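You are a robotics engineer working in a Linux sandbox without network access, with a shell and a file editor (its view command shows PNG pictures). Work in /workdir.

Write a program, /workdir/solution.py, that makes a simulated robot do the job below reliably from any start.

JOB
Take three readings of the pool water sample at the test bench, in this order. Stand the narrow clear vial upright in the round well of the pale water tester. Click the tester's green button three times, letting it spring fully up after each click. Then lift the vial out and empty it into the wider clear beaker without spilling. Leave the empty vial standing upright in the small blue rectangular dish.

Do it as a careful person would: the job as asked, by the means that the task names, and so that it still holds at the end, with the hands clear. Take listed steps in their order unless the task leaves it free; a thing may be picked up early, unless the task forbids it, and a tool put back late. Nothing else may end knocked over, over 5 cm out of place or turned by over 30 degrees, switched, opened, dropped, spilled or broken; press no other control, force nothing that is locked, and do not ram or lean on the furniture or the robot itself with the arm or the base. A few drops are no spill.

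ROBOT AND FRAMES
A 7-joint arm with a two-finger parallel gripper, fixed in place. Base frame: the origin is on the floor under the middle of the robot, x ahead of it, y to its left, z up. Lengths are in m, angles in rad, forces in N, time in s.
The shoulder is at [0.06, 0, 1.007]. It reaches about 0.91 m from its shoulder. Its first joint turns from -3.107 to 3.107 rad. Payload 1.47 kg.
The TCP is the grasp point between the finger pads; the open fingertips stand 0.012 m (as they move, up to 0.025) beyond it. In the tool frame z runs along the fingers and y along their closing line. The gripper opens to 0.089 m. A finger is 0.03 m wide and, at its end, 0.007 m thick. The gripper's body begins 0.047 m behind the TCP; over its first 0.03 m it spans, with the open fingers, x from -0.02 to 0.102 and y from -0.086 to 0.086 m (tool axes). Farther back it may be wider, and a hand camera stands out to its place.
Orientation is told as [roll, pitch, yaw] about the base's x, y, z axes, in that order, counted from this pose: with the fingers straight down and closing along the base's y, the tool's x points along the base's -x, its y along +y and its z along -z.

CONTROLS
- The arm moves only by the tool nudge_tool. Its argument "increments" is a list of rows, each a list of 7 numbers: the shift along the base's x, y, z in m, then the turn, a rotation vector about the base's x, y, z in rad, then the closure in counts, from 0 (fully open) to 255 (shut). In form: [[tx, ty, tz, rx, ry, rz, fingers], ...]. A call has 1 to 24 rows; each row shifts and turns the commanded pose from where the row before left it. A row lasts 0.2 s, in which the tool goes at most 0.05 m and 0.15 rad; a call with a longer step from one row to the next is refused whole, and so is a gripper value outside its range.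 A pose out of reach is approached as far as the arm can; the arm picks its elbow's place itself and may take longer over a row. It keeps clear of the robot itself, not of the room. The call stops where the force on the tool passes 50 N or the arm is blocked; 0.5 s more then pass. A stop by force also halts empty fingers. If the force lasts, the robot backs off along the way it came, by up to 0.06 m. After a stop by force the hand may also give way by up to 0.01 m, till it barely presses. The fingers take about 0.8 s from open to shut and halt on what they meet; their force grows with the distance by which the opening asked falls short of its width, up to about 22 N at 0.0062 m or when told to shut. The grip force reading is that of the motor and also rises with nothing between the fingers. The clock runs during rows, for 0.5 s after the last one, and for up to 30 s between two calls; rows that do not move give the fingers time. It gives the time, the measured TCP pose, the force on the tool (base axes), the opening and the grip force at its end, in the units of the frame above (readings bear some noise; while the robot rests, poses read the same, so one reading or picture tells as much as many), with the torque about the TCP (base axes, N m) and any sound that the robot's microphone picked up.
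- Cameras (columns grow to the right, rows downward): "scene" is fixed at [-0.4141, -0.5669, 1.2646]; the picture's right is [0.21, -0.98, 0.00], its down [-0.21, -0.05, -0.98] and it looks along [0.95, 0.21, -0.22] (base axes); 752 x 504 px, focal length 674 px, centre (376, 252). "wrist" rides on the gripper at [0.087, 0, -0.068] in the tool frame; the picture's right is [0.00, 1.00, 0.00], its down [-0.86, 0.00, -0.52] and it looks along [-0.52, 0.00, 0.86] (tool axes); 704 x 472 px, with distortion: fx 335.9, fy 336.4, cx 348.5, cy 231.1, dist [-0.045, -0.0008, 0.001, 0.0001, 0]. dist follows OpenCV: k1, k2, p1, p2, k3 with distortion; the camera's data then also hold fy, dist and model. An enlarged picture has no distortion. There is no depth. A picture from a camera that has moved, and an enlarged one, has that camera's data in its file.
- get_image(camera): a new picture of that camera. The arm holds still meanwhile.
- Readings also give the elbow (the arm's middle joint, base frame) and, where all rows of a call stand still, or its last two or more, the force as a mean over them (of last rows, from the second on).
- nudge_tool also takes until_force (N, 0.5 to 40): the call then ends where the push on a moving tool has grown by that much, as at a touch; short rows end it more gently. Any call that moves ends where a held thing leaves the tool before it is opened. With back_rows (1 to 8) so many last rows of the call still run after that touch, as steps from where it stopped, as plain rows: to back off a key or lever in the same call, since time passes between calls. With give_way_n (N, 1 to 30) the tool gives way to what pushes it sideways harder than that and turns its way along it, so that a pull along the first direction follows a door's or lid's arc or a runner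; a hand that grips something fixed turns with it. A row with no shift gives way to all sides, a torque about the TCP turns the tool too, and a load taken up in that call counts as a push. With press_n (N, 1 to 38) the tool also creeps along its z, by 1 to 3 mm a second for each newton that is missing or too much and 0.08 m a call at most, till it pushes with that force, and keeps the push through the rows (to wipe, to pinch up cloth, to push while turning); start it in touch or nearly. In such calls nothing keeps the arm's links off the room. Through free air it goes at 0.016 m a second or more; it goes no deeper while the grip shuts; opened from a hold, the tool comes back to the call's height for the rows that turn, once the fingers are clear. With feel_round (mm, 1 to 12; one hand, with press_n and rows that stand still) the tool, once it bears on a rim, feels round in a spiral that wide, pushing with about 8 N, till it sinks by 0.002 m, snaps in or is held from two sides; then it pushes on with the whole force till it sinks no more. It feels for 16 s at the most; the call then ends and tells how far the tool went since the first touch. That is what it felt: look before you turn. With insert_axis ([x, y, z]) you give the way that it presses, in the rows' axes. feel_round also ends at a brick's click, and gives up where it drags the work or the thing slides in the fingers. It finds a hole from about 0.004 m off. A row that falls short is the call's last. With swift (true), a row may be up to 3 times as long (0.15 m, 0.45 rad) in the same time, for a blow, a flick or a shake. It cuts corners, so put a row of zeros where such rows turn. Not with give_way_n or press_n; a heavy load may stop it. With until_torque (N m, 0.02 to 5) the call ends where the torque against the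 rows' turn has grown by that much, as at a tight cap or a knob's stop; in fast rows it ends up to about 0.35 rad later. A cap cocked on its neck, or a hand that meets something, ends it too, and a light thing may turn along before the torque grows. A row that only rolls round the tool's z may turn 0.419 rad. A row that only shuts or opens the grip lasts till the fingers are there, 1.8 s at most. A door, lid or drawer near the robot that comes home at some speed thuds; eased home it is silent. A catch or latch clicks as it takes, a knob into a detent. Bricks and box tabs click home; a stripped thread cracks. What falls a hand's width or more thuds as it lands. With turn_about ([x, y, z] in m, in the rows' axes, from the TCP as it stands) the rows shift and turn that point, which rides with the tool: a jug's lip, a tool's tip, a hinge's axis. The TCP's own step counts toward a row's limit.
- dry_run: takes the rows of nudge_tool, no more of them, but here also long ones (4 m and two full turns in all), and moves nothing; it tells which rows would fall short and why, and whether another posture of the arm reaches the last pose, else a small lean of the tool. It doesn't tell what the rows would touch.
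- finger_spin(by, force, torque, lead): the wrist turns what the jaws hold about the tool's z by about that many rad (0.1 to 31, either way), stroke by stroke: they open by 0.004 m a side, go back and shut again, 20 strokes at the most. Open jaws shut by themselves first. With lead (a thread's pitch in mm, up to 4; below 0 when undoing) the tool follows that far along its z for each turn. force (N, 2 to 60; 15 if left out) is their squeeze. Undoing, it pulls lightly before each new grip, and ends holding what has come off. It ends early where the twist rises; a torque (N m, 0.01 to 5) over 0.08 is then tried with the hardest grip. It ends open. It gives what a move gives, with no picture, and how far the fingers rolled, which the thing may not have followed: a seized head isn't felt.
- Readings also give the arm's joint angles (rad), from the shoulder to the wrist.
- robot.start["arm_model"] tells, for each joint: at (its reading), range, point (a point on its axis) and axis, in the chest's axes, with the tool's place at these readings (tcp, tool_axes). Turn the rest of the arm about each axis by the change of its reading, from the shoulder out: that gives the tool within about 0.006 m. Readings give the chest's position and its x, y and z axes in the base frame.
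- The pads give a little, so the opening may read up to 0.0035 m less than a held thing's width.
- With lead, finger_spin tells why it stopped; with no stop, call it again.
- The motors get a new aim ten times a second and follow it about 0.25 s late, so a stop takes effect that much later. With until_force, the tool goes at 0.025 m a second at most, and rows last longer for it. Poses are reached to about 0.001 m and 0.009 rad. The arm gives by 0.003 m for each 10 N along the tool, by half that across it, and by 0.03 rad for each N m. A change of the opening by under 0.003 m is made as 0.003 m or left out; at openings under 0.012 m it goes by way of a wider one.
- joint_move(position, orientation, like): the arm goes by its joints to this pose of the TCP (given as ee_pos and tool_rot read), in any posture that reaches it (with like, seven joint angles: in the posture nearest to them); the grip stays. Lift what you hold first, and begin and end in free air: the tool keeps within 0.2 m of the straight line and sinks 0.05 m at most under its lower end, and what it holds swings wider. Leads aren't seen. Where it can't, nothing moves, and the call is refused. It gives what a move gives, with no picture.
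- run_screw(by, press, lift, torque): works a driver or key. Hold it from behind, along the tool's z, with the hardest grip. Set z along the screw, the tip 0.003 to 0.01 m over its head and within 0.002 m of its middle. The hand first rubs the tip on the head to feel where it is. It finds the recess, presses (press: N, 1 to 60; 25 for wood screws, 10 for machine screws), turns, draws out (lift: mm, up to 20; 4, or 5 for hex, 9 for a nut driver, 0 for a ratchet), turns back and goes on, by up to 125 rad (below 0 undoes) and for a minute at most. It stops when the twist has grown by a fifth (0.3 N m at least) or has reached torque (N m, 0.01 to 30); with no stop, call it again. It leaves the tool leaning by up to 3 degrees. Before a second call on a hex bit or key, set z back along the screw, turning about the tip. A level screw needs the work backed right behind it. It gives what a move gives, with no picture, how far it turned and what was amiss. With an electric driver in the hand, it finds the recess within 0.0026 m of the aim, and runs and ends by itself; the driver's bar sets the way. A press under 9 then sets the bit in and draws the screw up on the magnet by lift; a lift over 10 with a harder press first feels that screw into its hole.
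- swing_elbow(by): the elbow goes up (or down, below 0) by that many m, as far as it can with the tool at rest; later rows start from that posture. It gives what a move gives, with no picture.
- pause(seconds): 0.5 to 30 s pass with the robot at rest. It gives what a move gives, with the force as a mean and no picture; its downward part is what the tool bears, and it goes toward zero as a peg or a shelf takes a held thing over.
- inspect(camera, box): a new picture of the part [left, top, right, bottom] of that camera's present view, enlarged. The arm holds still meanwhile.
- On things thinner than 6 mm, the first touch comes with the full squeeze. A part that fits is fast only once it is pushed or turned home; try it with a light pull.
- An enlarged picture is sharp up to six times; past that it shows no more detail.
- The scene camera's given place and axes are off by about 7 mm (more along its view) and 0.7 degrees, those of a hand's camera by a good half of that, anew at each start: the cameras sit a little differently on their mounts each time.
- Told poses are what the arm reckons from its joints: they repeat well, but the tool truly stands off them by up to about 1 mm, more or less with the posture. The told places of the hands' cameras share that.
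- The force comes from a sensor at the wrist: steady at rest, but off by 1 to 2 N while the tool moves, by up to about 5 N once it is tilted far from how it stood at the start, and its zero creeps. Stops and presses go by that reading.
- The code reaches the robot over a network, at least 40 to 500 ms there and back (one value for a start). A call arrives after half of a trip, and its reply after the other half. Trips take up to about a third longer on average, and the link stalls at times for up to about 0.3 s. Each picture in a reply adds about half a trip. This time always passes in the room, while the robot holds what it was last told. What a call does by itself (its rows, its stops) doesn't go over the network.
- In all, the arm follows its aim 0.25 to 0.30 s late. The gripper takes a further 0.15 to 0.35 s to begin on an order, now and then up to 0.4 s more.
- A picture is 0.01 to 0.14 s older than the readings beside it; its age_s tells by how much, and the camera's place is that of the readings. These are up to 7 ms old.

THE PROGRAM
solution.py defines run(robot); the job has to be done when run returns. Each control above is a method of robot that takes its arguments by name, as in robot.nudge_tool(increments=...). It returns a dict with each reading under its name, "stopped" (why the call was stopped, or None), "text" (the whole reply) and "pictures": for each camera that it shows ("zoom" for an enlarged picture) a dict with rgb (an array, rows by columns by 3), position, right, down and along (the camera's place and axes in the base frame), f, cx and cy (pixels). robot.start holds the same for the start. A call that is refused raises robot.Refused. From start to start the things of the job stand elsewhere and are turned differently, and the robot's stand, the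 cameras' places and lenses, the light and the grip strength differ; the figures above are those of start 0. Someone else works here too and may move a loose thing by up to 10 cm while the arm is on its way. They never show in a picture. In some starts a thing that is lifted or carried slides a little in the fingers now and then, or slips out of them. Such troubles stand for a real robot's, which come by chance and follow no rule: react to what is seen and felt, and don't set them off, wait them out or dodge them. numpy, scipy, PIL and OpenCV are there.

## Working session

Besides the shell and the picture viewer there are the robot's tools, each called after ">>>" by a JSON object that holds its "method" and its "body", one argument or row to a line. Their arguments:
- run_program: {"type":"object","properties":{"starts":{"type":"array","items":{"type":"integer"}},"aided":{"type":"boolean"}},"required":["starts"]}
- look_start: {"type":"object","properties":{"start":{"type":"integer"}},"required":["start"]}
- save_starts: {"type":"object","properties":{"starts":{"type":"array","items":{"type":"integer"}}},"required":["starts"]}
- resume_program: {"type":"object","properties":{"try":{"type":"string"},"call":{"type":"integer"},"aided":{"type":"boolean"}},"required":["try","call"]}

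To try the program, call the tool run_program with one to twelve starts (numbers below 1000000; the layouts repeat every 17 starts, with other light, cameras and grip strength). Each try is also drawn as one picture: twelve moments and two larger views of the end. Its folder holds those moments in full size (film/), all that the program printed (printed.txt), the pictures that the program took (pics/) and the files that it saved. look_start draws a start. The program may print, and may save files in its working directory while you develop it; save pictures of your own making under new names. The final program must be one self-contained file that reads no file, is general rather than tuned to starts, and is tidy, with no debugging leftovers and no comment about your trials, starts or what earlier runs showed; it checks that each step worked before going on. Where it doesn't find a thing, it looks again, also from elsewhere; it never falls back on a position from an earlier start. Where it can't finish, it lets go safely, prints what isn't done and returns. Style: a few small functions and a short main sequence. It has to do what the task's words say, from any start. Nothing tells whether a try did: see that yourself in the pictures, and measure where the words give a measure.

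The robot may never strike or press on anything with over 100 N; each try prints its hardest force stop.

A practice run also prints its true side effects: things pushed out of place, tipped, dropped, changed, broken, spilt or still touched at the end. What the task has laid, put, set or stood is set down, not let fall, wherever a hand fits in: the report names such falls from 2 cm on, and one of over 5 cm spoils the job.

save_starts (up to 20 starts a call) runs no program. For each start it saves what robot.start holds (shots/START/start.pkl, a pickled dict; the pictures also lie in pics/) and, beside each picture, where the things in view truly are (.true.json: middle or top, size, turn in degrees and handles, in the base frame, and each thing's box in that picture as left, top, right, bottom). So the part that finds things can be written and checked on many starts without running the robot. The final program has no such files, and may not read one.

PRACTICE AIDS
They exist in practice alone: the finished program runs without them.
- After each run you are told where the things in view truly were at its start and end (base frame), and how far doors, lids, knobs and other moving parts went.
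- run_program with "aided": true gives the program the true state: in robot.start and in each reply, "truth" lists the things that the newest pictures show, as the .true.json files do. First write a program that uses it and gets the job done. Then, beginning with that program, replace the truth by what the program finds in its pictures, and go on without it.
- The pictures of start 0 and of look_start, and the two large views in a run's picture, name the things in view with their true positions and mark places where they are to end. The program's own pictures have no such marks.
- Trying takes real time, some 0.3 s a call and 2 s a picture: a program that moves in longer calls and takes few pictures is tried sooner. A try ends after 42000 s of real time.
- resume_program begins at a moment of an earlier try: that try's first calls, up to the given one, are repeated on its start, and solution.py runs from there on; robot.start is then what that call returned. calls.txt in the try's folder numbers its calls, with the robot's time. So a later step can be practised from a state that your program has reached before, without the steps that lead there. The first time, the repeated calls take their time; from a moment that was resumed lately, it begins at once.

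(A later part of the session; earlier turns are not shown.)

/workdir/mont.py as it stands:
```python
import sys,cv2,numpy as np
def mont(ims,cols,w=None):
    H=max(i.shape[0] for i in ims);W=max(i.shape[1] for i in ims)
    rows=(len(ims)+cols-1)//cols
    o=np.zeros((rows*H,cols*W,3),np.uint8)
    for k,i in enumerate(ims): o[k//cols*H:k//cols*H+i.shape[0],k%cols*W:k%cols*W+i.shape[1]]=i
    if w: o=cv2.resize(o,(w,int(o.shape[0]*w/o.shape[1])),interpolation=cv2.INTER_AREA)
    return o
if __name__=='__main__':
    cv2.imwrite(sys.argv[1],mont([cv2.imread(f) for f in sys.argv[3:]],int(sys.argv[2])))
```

View /workdir/v/s1.png

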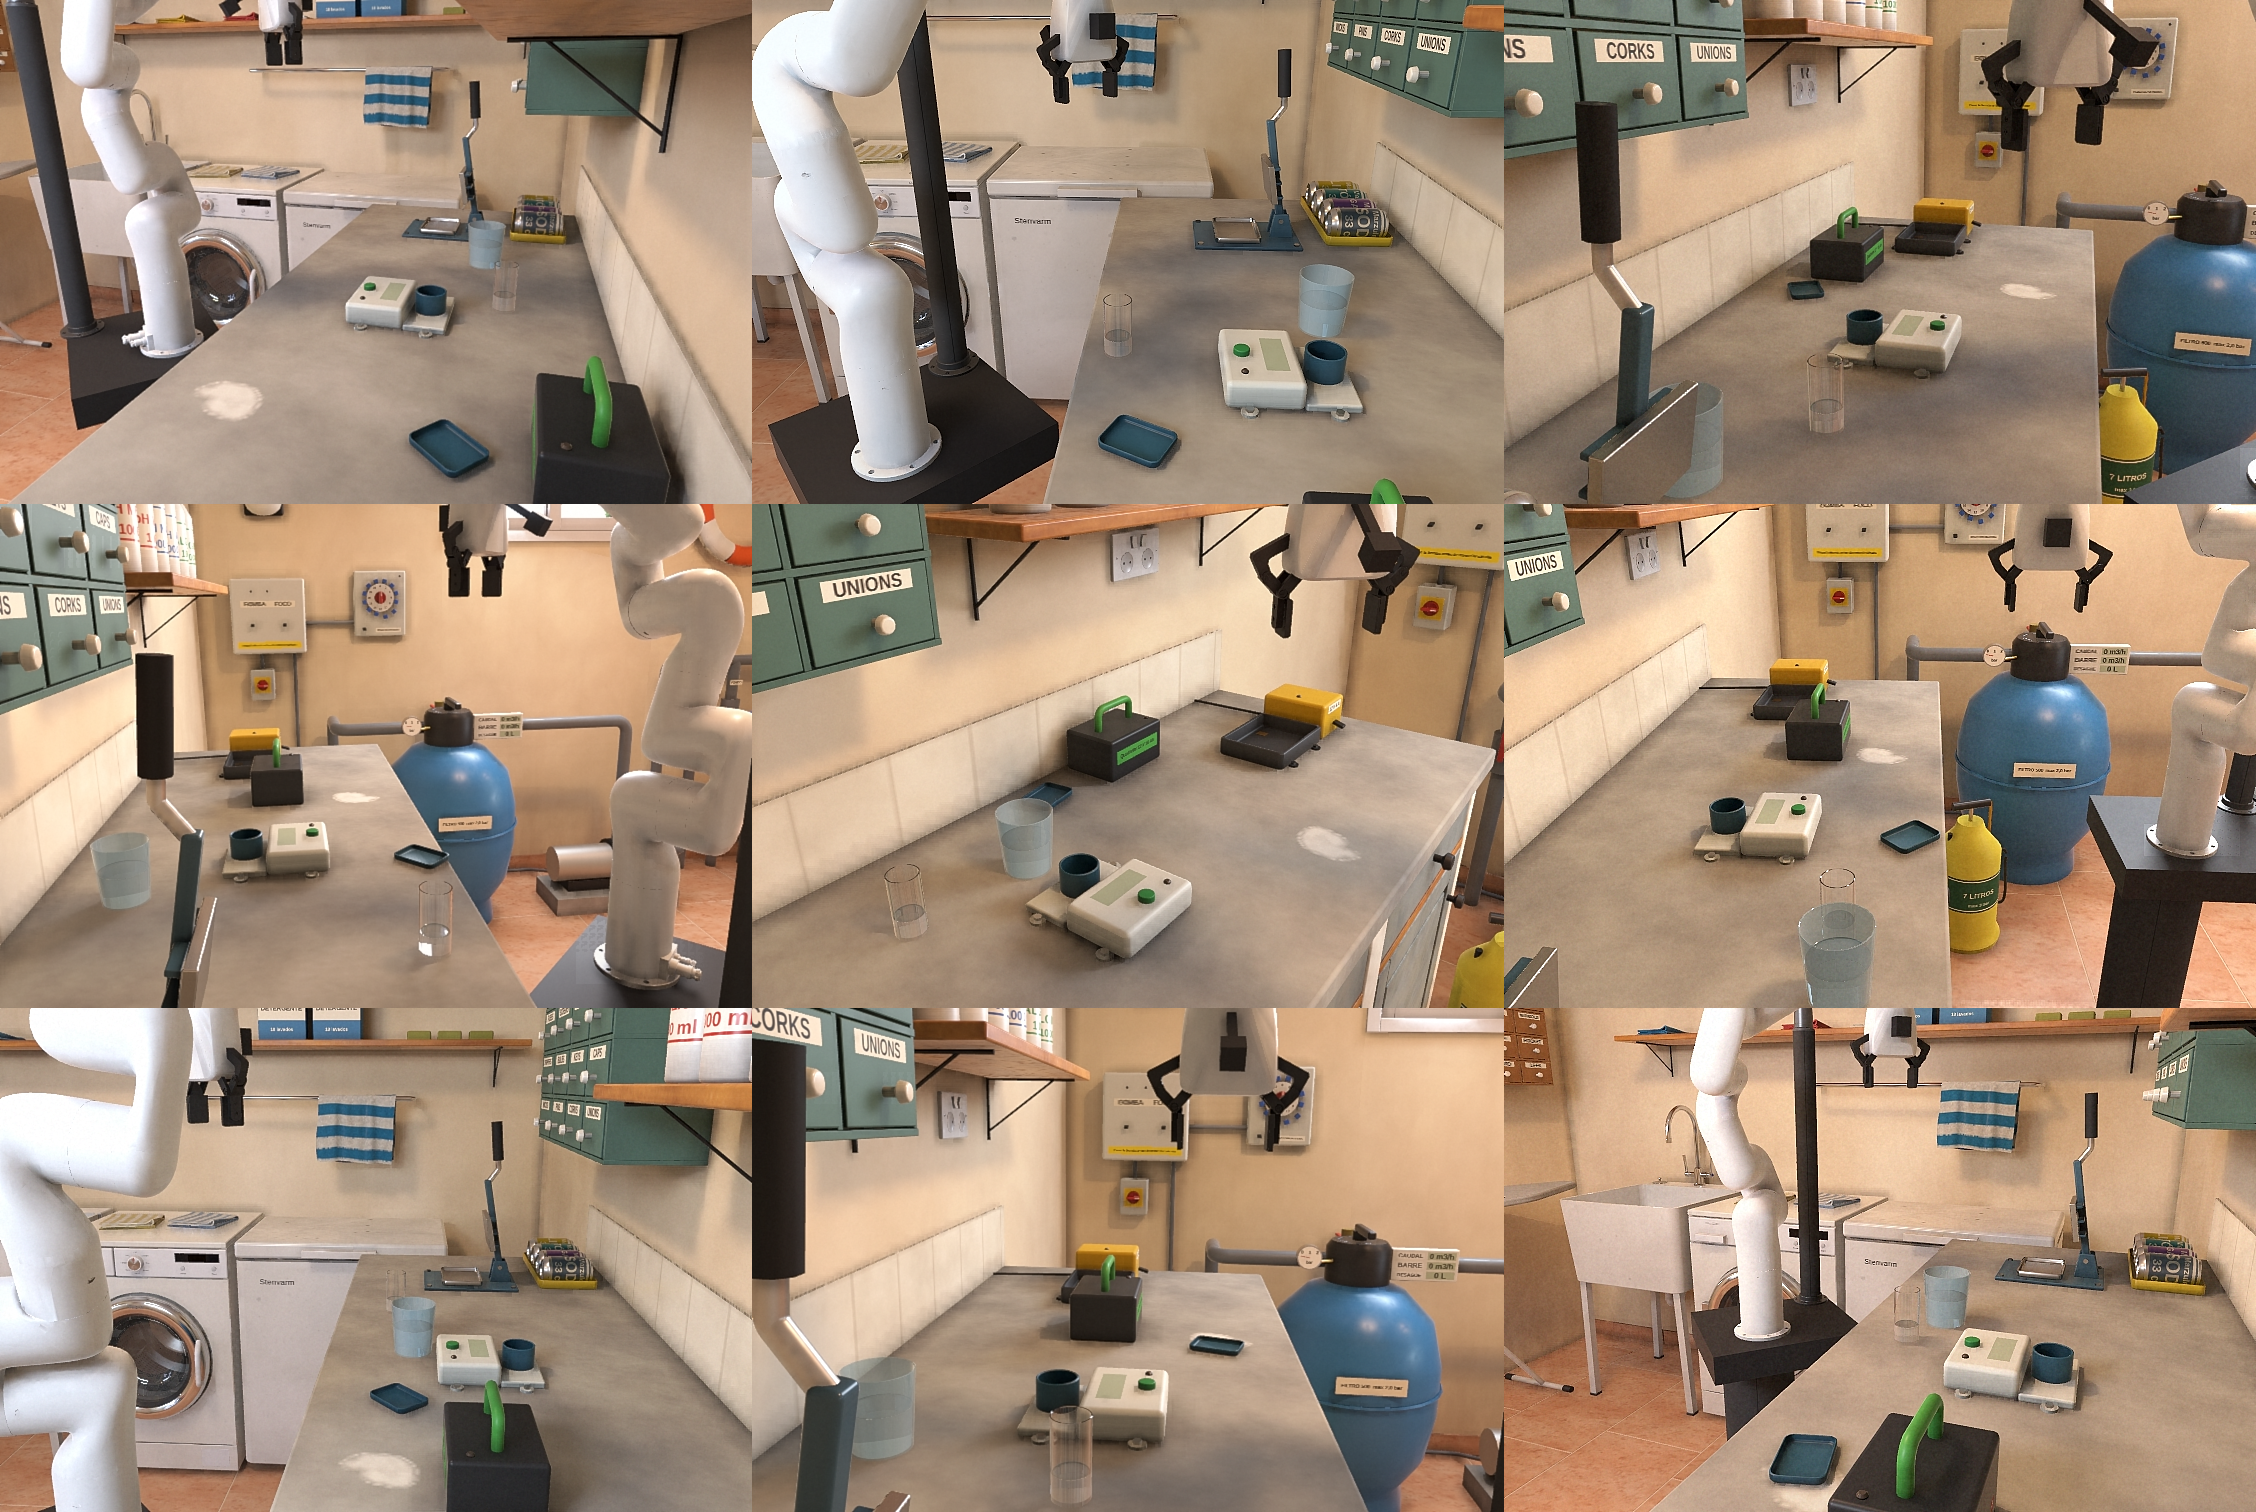

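View /workdir/v/s2.png

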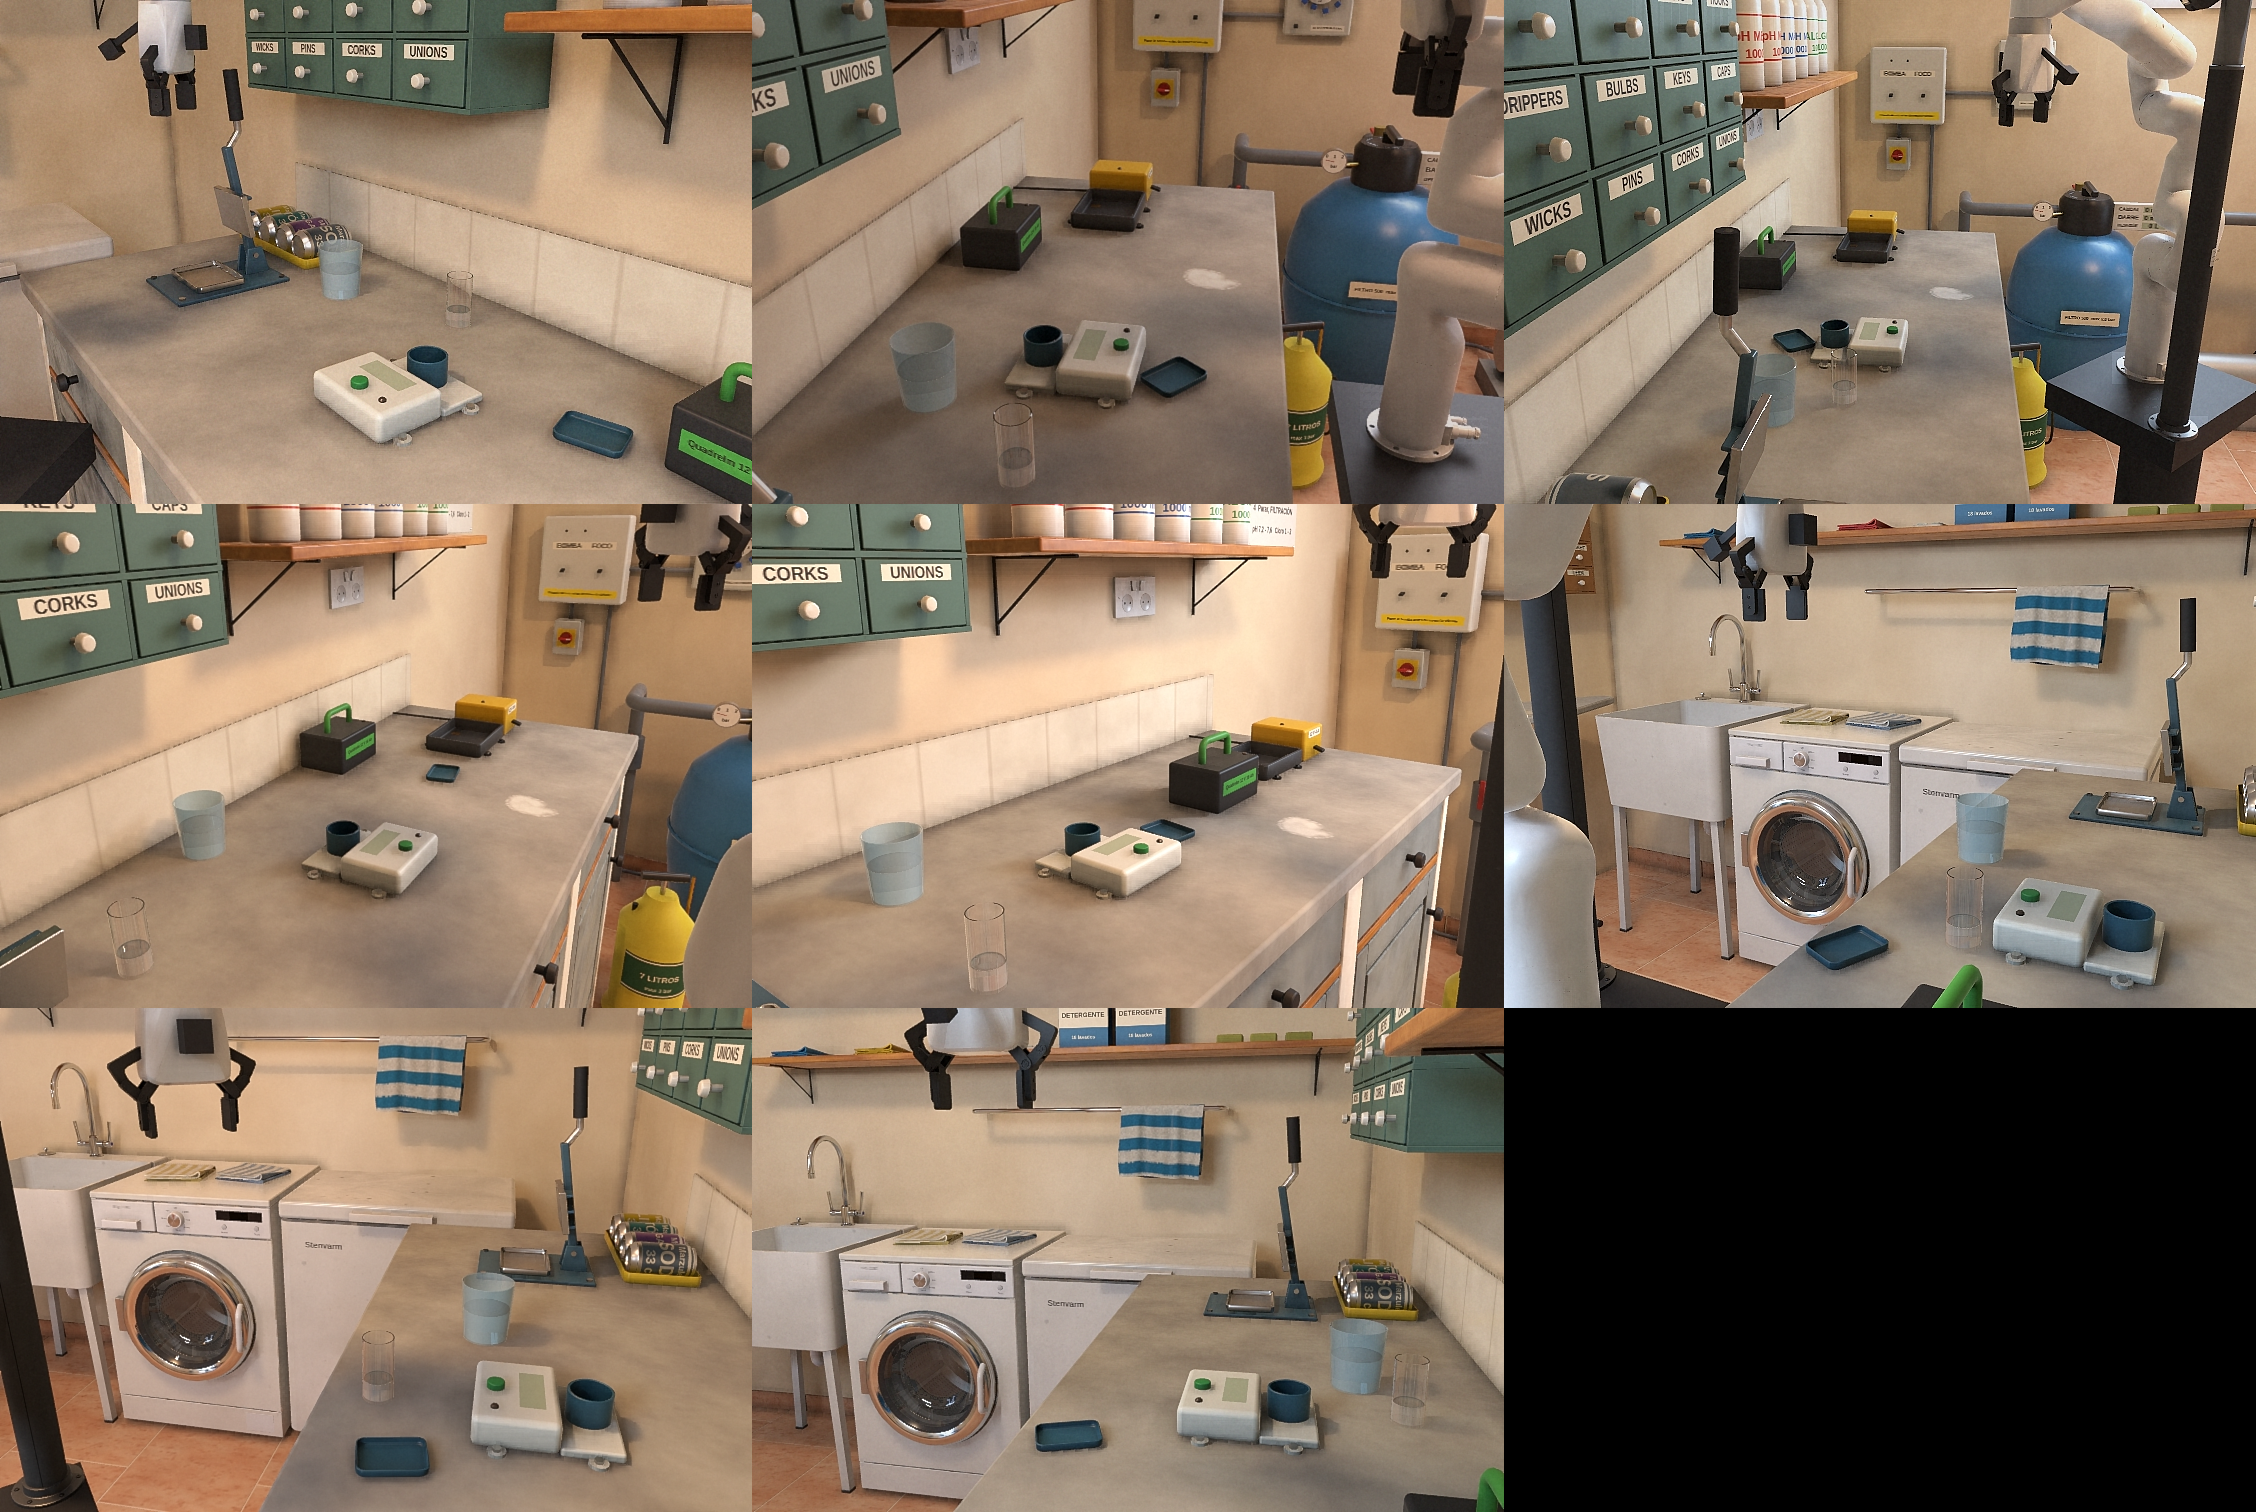

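View /workdir/v/w1.png

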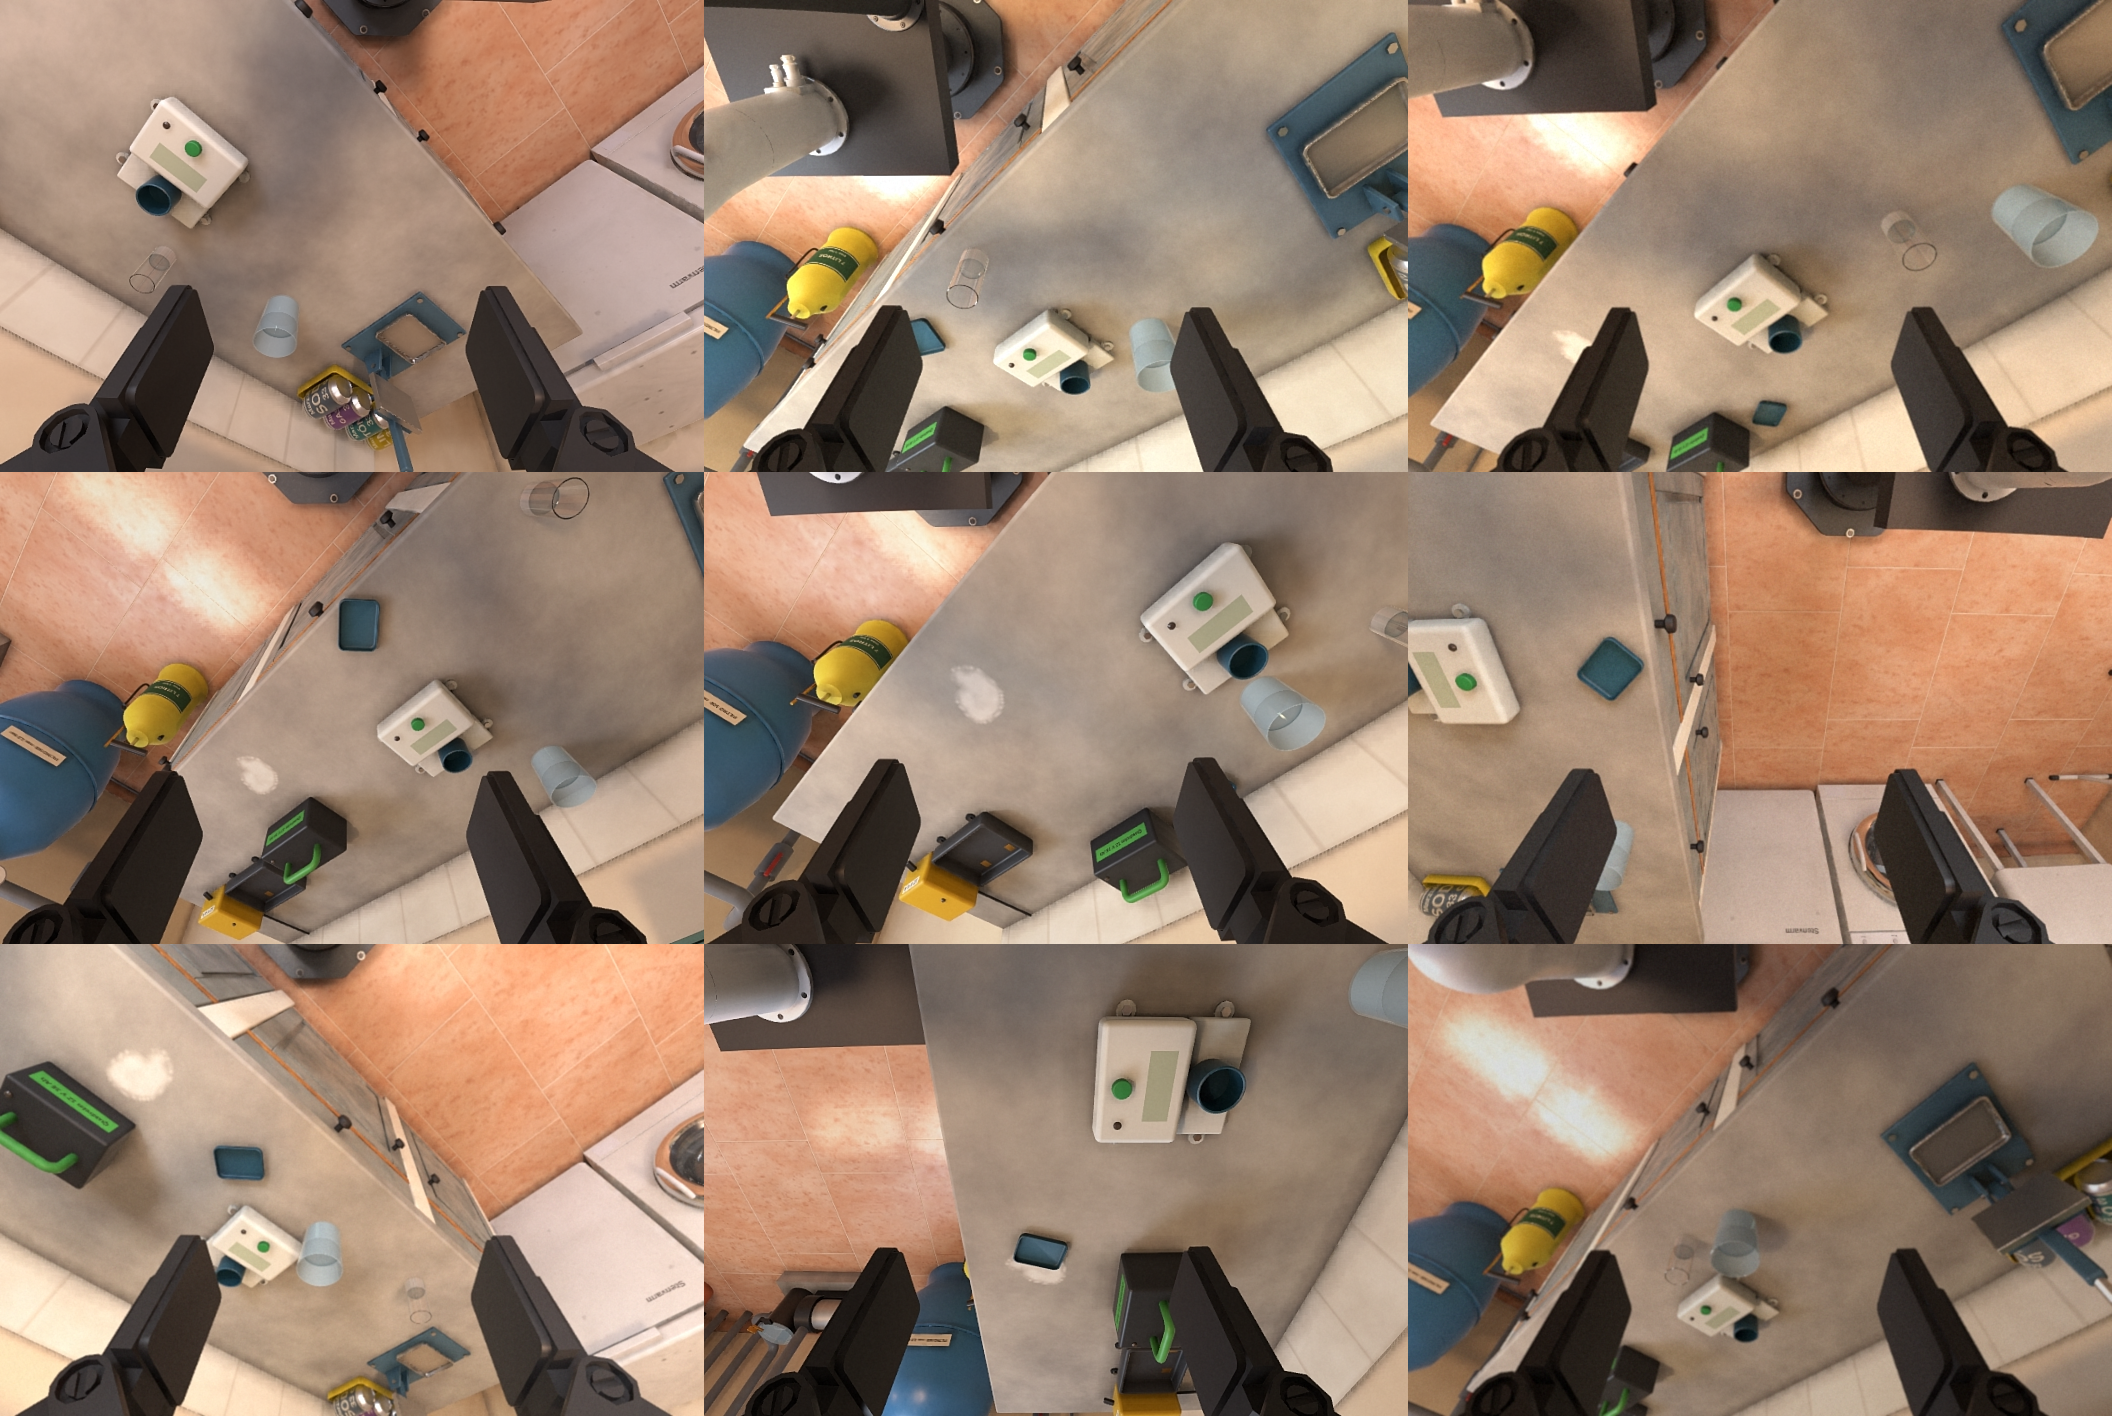

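View /workdir/v/w2.png

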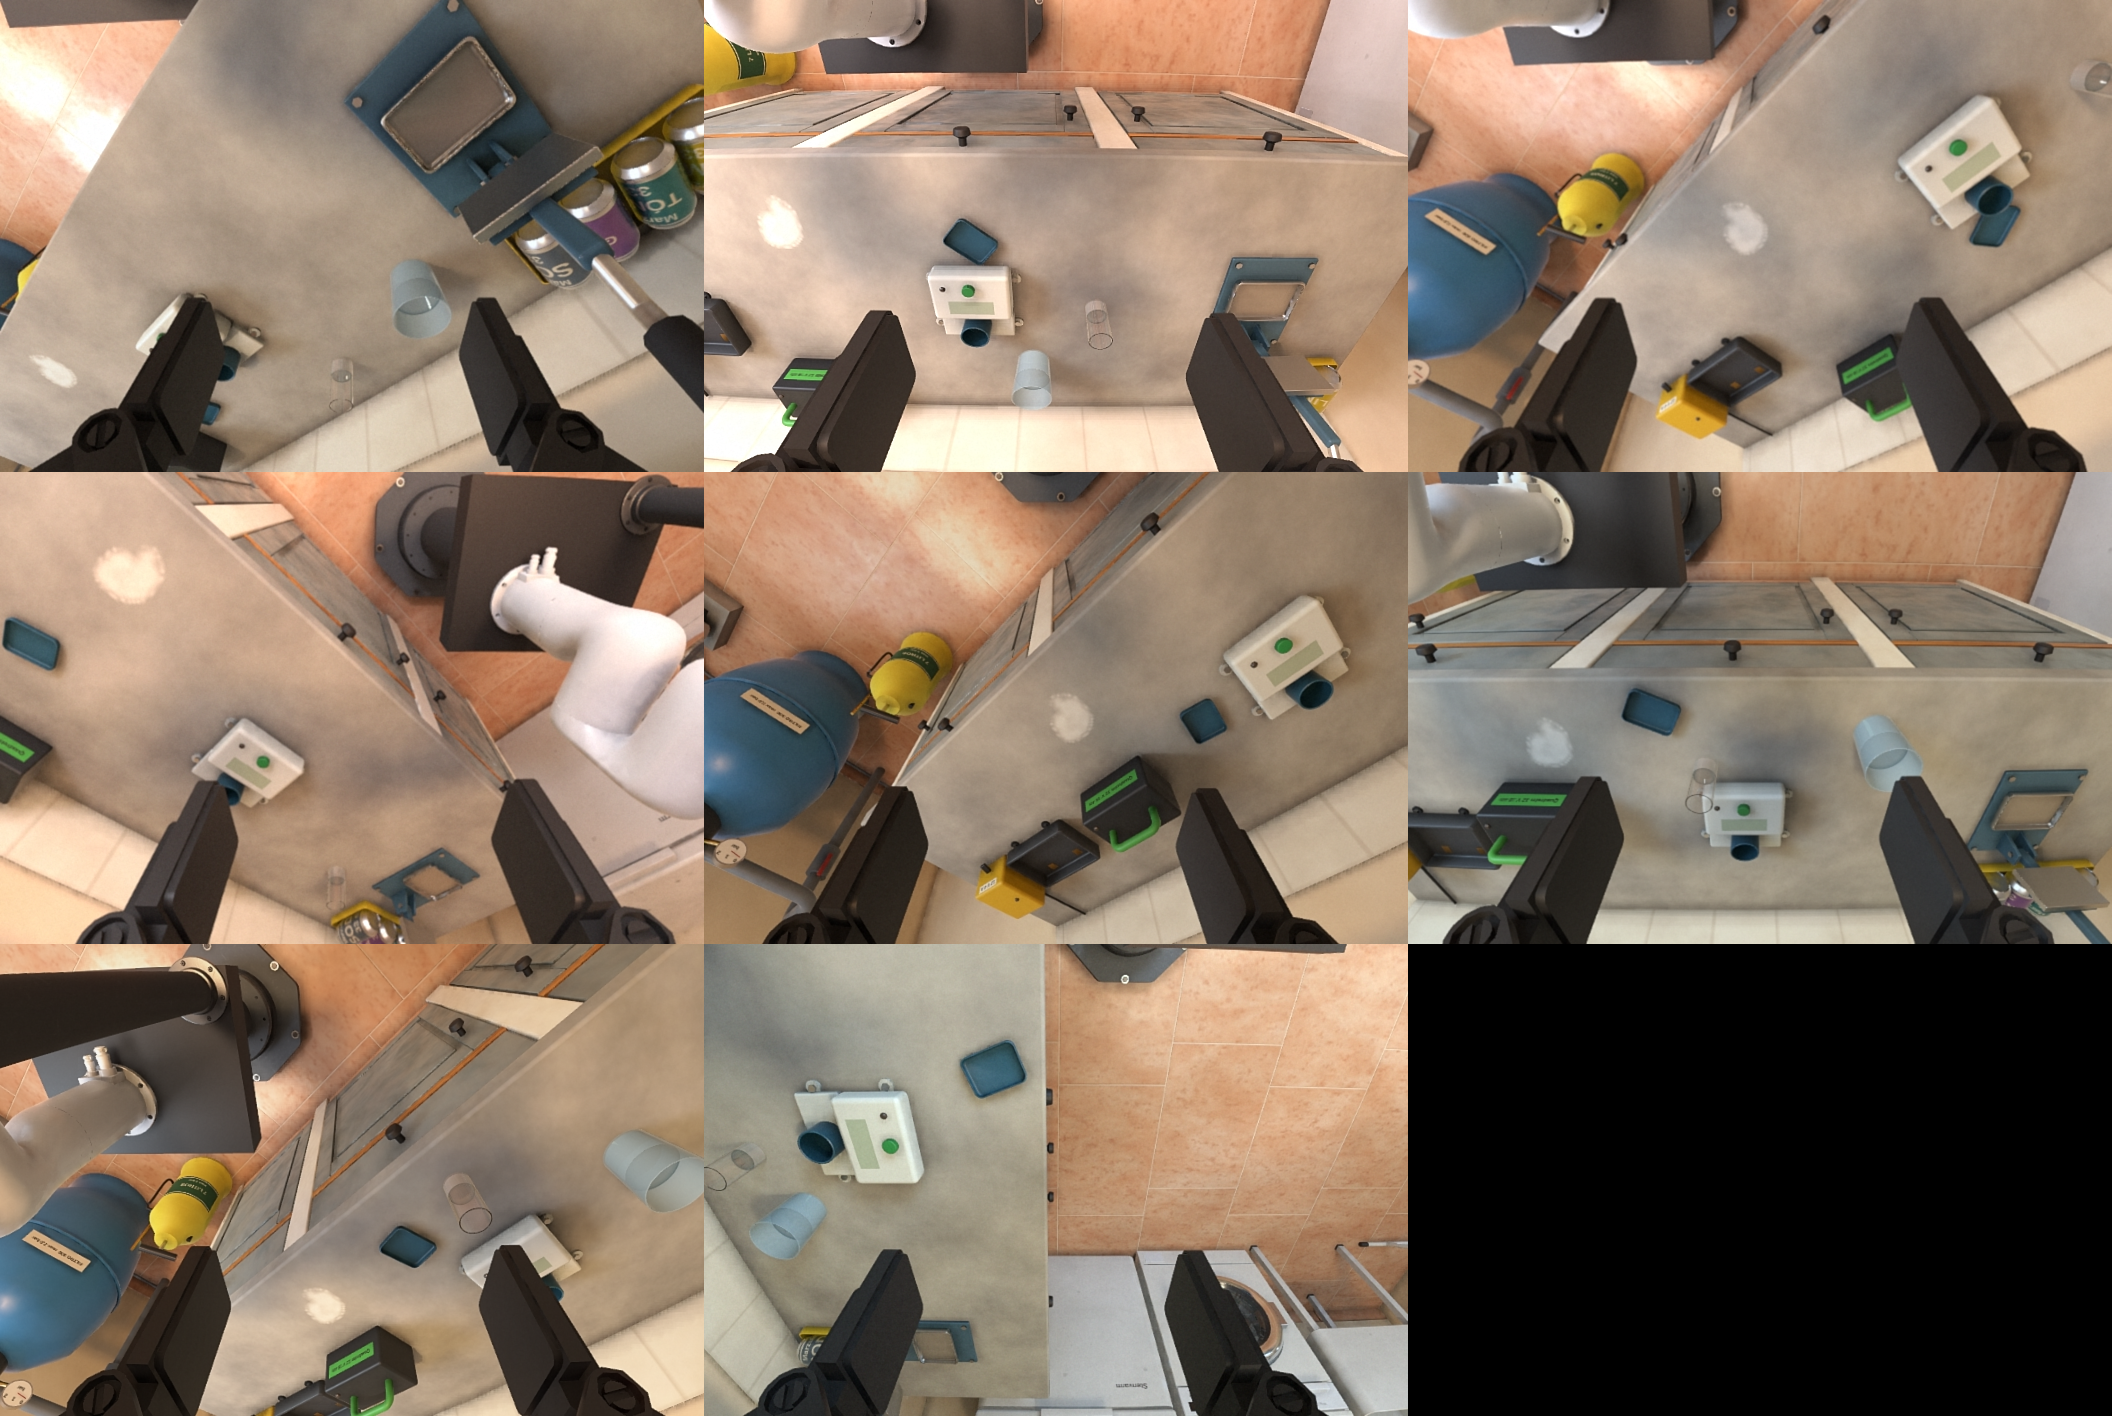

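```bash
cd /workdir; cat > lay.py <<'E'
import pickle,json,sys,numpy as np
np.set_printoptions(precision=3,suppress=True,linewidth=200)
def truth(s):
    T={}
    for c in('scene','wrist'):
        for t in json.load(open(f'shots/{s}/pics/000_{c}.true.json'))['things']:
            T[t['name']]=t; t['p']=np.array(t.get('centre',t.get('top')))
    return T
if __name__=='__main__':
  for s in range(17):
    T=truth(s); w=T["water tester's well"]['p'][:2]; b=T['test button']['p'][:2]
    a=np.radians(T["water tester's well"]['yaw']+90); u=np.array([np.cos(a),np.sin(a)]); v=np.array([-u[1],u[0]]); B=np.array([u,v])
    sh=np.array([.06,0])
    d=pickle.load(open(f'shots/{s}/start.pkl','rb'))
    print(s,'sh',B@(sh-w),'tcp',B@(np.array(d['ee_pos'][:2])-w),'well r %.2f'%np.linalg.norm(w-sh),*[f"{n[-5:]} {B@(T[n]['p'][:2]-w)} r={np.linalg.norm(T[n]['p'][:2]-sh):.2f}" for n in('sample vial','pool sample beaker','reagent dish')])
    if s==10:
        for n,t in T.items(): print('     ',n,B@(t['p'][:2]-w),t['p'][2],[ (B@(np.array(h[:2])-w),h[2]) for h in t.get('handles',[])][:1])
E
python lay.py
python - <<'E'
import cv2,sys
sys.path.insert(0,'/workdir')
from mont import mont
ims=[]
for s,(x,y) in {10:(80,0),12:(470,0),15:(180,0),3:(460,0),16:(80,0),8:(380,0)}.items():
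    im=cv2.imread(f'/workdir/shots/{s}/pics/000_scene.png')[y:y+160,x:x+200]
    ims.append(cv2.resize(im,None,fx=3,fy=3,interpolation=cv2.INTER_CUBIC))
cv2.imwrite('/workdir/v/a.png',mont(ims,3))
E
```

```text
0 sh [-0.595 -0.36 ] tcp [-0.344 -0.12 ] well r 0.70  vial [0.15  0.031] r=0.84 eaker [0.098 0.144] r=0.86  dish [-0.264 -0.098] r=0.42
1 sh [-0.552  0.022] tcp [-0.302  0.11 ] well r 0.55  vial [0.122 0.064] r=0.68 eaker [0.07  0.301] r=0.68  dish [ 0.081 -0.351] r=0.73
2 sh [-0.602 -0.013] tcp [-0.345  0.282] well r 0.60  vial [-0.28   0.058] r=0.33 eaker [0.03  0.148] r=0.65  dish [-0.24  -0.141] r=0.38
3 sh [-0.602 -0.013] tcp [-0.262  0.206] well r 0.60  vial [-0.028  0.24 ] r=0.63 eaker [0.071 0.378] r=0.78  dish [ 0.179 -0.207] r=0.81
4 sh [-0.602  0.188] tcp [-0.36   0.084] well r 0.63  vial [-0.25   0.322] r=0.38 eaker [0.167 0.117] r=0.77  dish [-0.29  0.04] r=0.35
5 sh [-0.602 -0.212] tcp [-0.257 -0.118] well r 0.64  vial [0.118 0.186] r=0.82 eaker [ 0.105 -0.006] r=0.74  dish [ 0.23  -0.175] r=0.83
6 sh [-0.795 -0.26 ] tcp [-0.469 -0.103] well r 0.84  vial [-0.203  0.243] r=0.78 eaker [-0.215  0.336] r=0.83  dish [-0.281  0.003] r=0.58
7 sh [-0.552 -0.378] tcp [-0.456 -0.132] well r 0.67  vial [-0.216  0.31 ] r=0.77 eaker [-0.177  0.081] r=0.59  dish [-0.196 -0.128] r=0.44
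8 sh [-0.595  0.12 ] tcp [-0.19   0.022] well r 0.61  vial [-0.049  0.189] r=0.55 eaker [0.177 0.11 ] r=0.77  dish [-0.207 -0.28 ] r=0.56
9 sh [-0.653  0.337] tcp [-0.377  0.414] well r 0.73  vial [-0.231  0.078] r=0.50 eaker [-0.192  0.179] r=0.49  dish [-0.23  -0.286] r=0.75
10 sh [-0.552  0.337] tcp [-0.137  0.447] well r 0.65  vial [0.177 0.122] r=0.76 eaker [0.105 0.35 ] r=0.66  dish [ 0.076 -0.204] r=0.83
      sample vial [0.177 0.122] 0.923 []
      water tester's well [0. 0.] 0.895 []
      test button [-0.11  -0.001] 0.925 [(array([-0.11 , -0.001]), 0.929)]
      pool sample beaker [0.105 0.35 ] 0.925 []
      reagent dish [ 0.076 -0.204] 0.885 []
      can press lever [0.005 0.54 ] 1.072 [(array([0.009, 0.54 ]), 1.223)]
      pins drawer [0.202 0.479] 1.264 [(array([0.112, 0.48 ]), 1.262)]
      corks drawer [0.202 0.32 ] 1.264 [(array([0.112, 0.32 ]), 1.262)]
      bulbs drawer [0.202 0.479] 1.364 [(array([0.112, 0.48 ]), 1.362)]
      keys drawer [0.202 0.32 ] 1.364 [(array([0.112, 0.32 ]), 1.362)]
      wicks drawer [0.202 0.639] 1.264 [(array([0.112, 0.64 ]), 1.262)]
      drippers drawer [0.202 0.639] 1.364 [(array([0.112, 0.64 ]), 1.362)]
      unions drawer [0.202 0.16 ] 1.264 [(array([0.112, 0.159]), 1.262)]
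11 sh [-0.535 -0.12 ] tcp [-0.407  0.14 ] well r 0.55  vial [-0.035  0.227] r=0.61 eaker [0.123 0.105] r=0.70  dish [-0.184  0.005] r=0.37
12 sh [-0.653 -0.262] tcp [-0.34  -0.153] well r 0.70  vial [-0.051  0.192] r=0.75 eaker [0.052 0.256] r=0.88  dish [ 0.083 -0.013] r=0.78
13 sh [-0.602  0.173] tcp [-0.422 -0.1  ] well r 0.63  vial [0.077 0.351] r=0.70 eaker [0.209 0.095] r=0.82  dish [-0.008 -0.387] r=0.82
14 sh [-0.602 -0.013] tcp [-0.398 -0.175] well r 0.60  vial [-0.139  0.305] r=0.56 eaker [0.12  0.243] r=0.77  dish [-0.045 -0.158] r=0.58
15 sh [-0.535 -0.32 ] tcp [-0.466  0.019] well r 0.62  vial [-0.169 -0.064] r=0.45 eaker [-0.238  0.21 ] r=0.61  dish [-0.279 -0.138] r=0.31
16 sh [-0.703 -0.313] tcp [-0.492  0.028] well r 0.77  vial [-0.258  0.015] r=0.55 eaker [-0.129  0.22 ] r=0.78  dish [-0.218 -0.112] r=0.52
```

View /workdir/v/a.png

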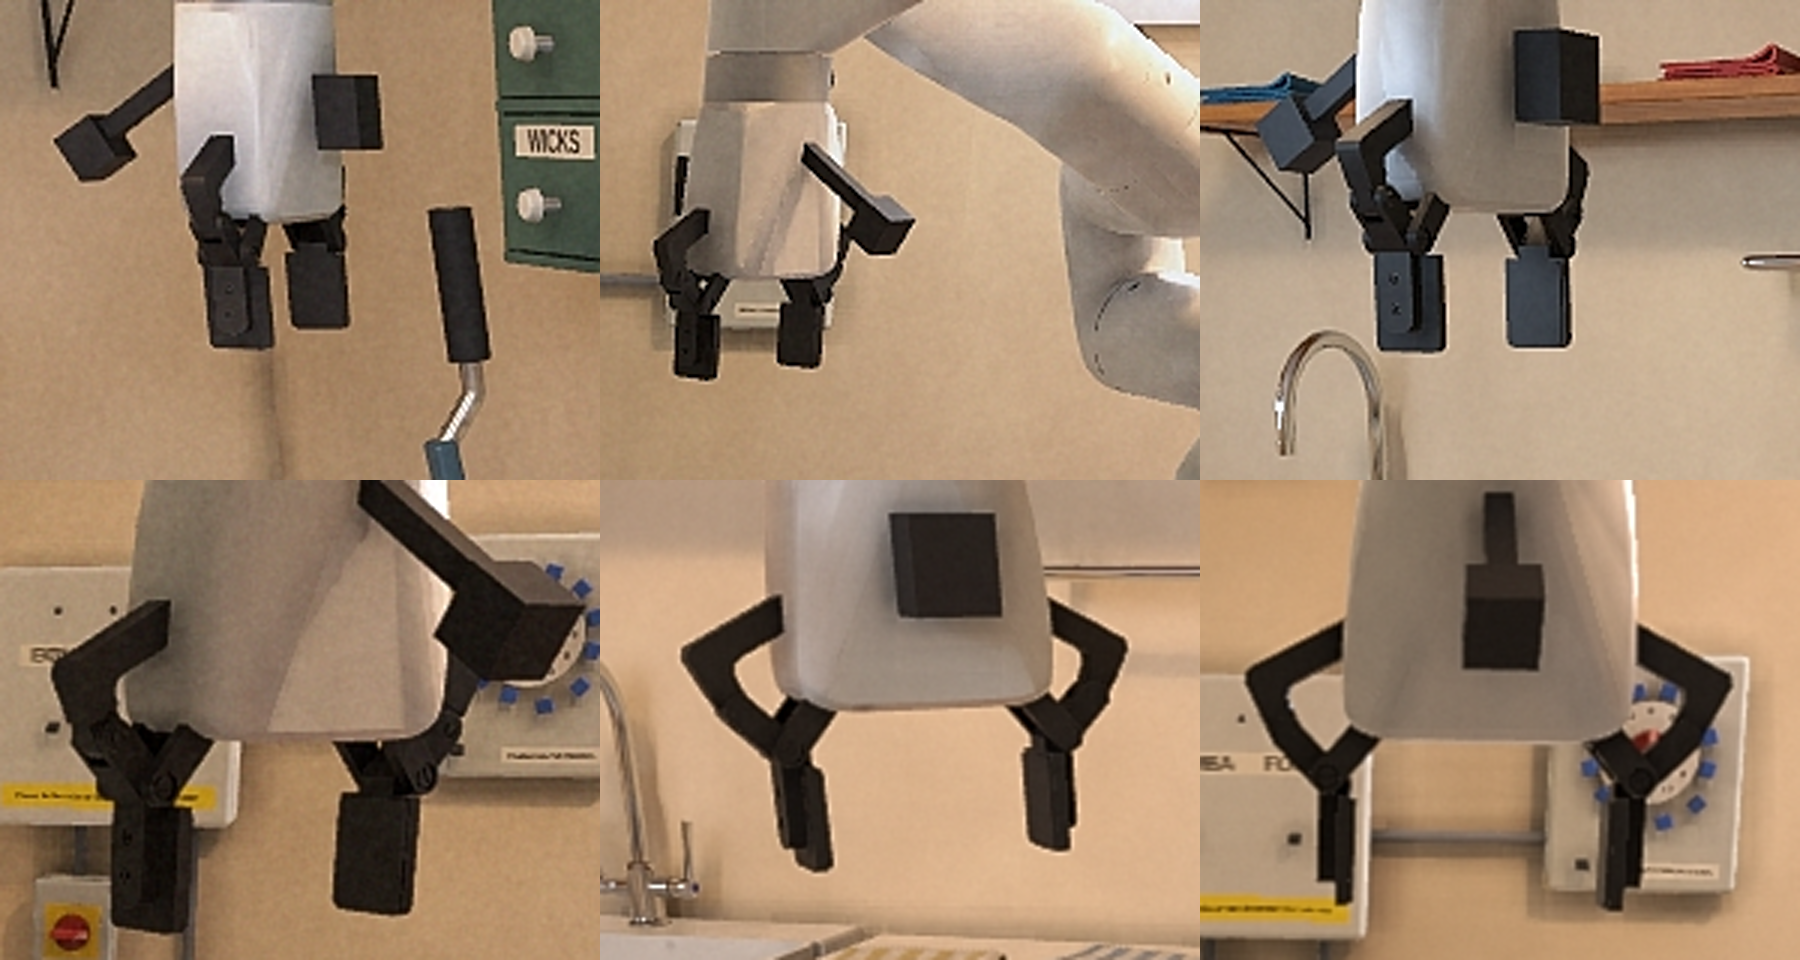

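```bash
cd /workdir; cat > solution.py <<'E'
import numpy as np, pickle, time
from scipy.spatial.transform import Rotation as Rot
R0=np.diag([-1.,1,-1])
def tool(heading,tilt):
    z=np.array([np.sin(tilt)*np.cos(heading),np.sin(tilt)*np.sin(heading),-np.cos(tilt)])
    y=np.array([np.sin(heading),-np.cos(heading),0]); x=np.cross(y,z)
    return np.c_[x,y,z]
def rpy(R): return Rot.from_matrix(R@R0.T).as_euler('xyz').tolist()
def show(n,r):
    print('---',n); print(r['text']); print([k for k in r], list(r.get('pictures',{})))
def run(robot):
    print(robot.start['truth'])
    print([a for a in dir(robot) if not a.startswith('_')])
    r=robot.dry_run(increments=[[0.1,0,0,0,0,0,0],[0,0,0,0,0,1.5,0],[0,-.6,-.2,0,0,0,0]]); show('dry',r); print({k:v for k,v in r.items() if k not in('text','pictures')})
    r=robot.dry_run(increments=[[0.1,0,0,0,0,0,0]]); show('dry',r); print({k:v for k,v in r.items() if k not in('text','pictures')})
    r=robot.nudge_tool(increments=[[0.0,0,-0.02,0,0,-0.1,0]]*3); show('nudge',r)
    h=np.arctan2(-.595,.36)
    out=[]
    try:
        r=robot.joint_move(position=[0.36,-0.5,1.12],orientation=rpy(tool(h,.6))); show('jm',r)
    except robot.Refused as e: print('refused',e)
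    r=robot.get_image(camera='wrist'); show('img',r); out.append(r); print(r['truth'])
    r=robot.inspect(camera='wrist',box=[250,50,450,250]); show('insp',r); out.append(r)
    print({k:(v if k!='rgb' else v.shape) for k,v in r['pictures']['zoom'].items()})
    r=robot.inspect(camera='scene',box=[560,290,710,440]); show('insp',r); out.append(r)
    print({k:(v if k!='rgb' else v.shape) for k,v in r['pictures']['zoom'].items()})
    r=robot.inspect(camera='scene',box=[400,340,580,460]); out.append(r)
    r=robot.nudge_tool(increments=[[0.0,0,0,0,0,0,255]]); show('close',r); out.append(r)
    r=robot.pause(seconds=0.5); show('pause',r)
    pickle.dump(out,open('out.pkl','wb'))
E
```

```text
(no output)
```

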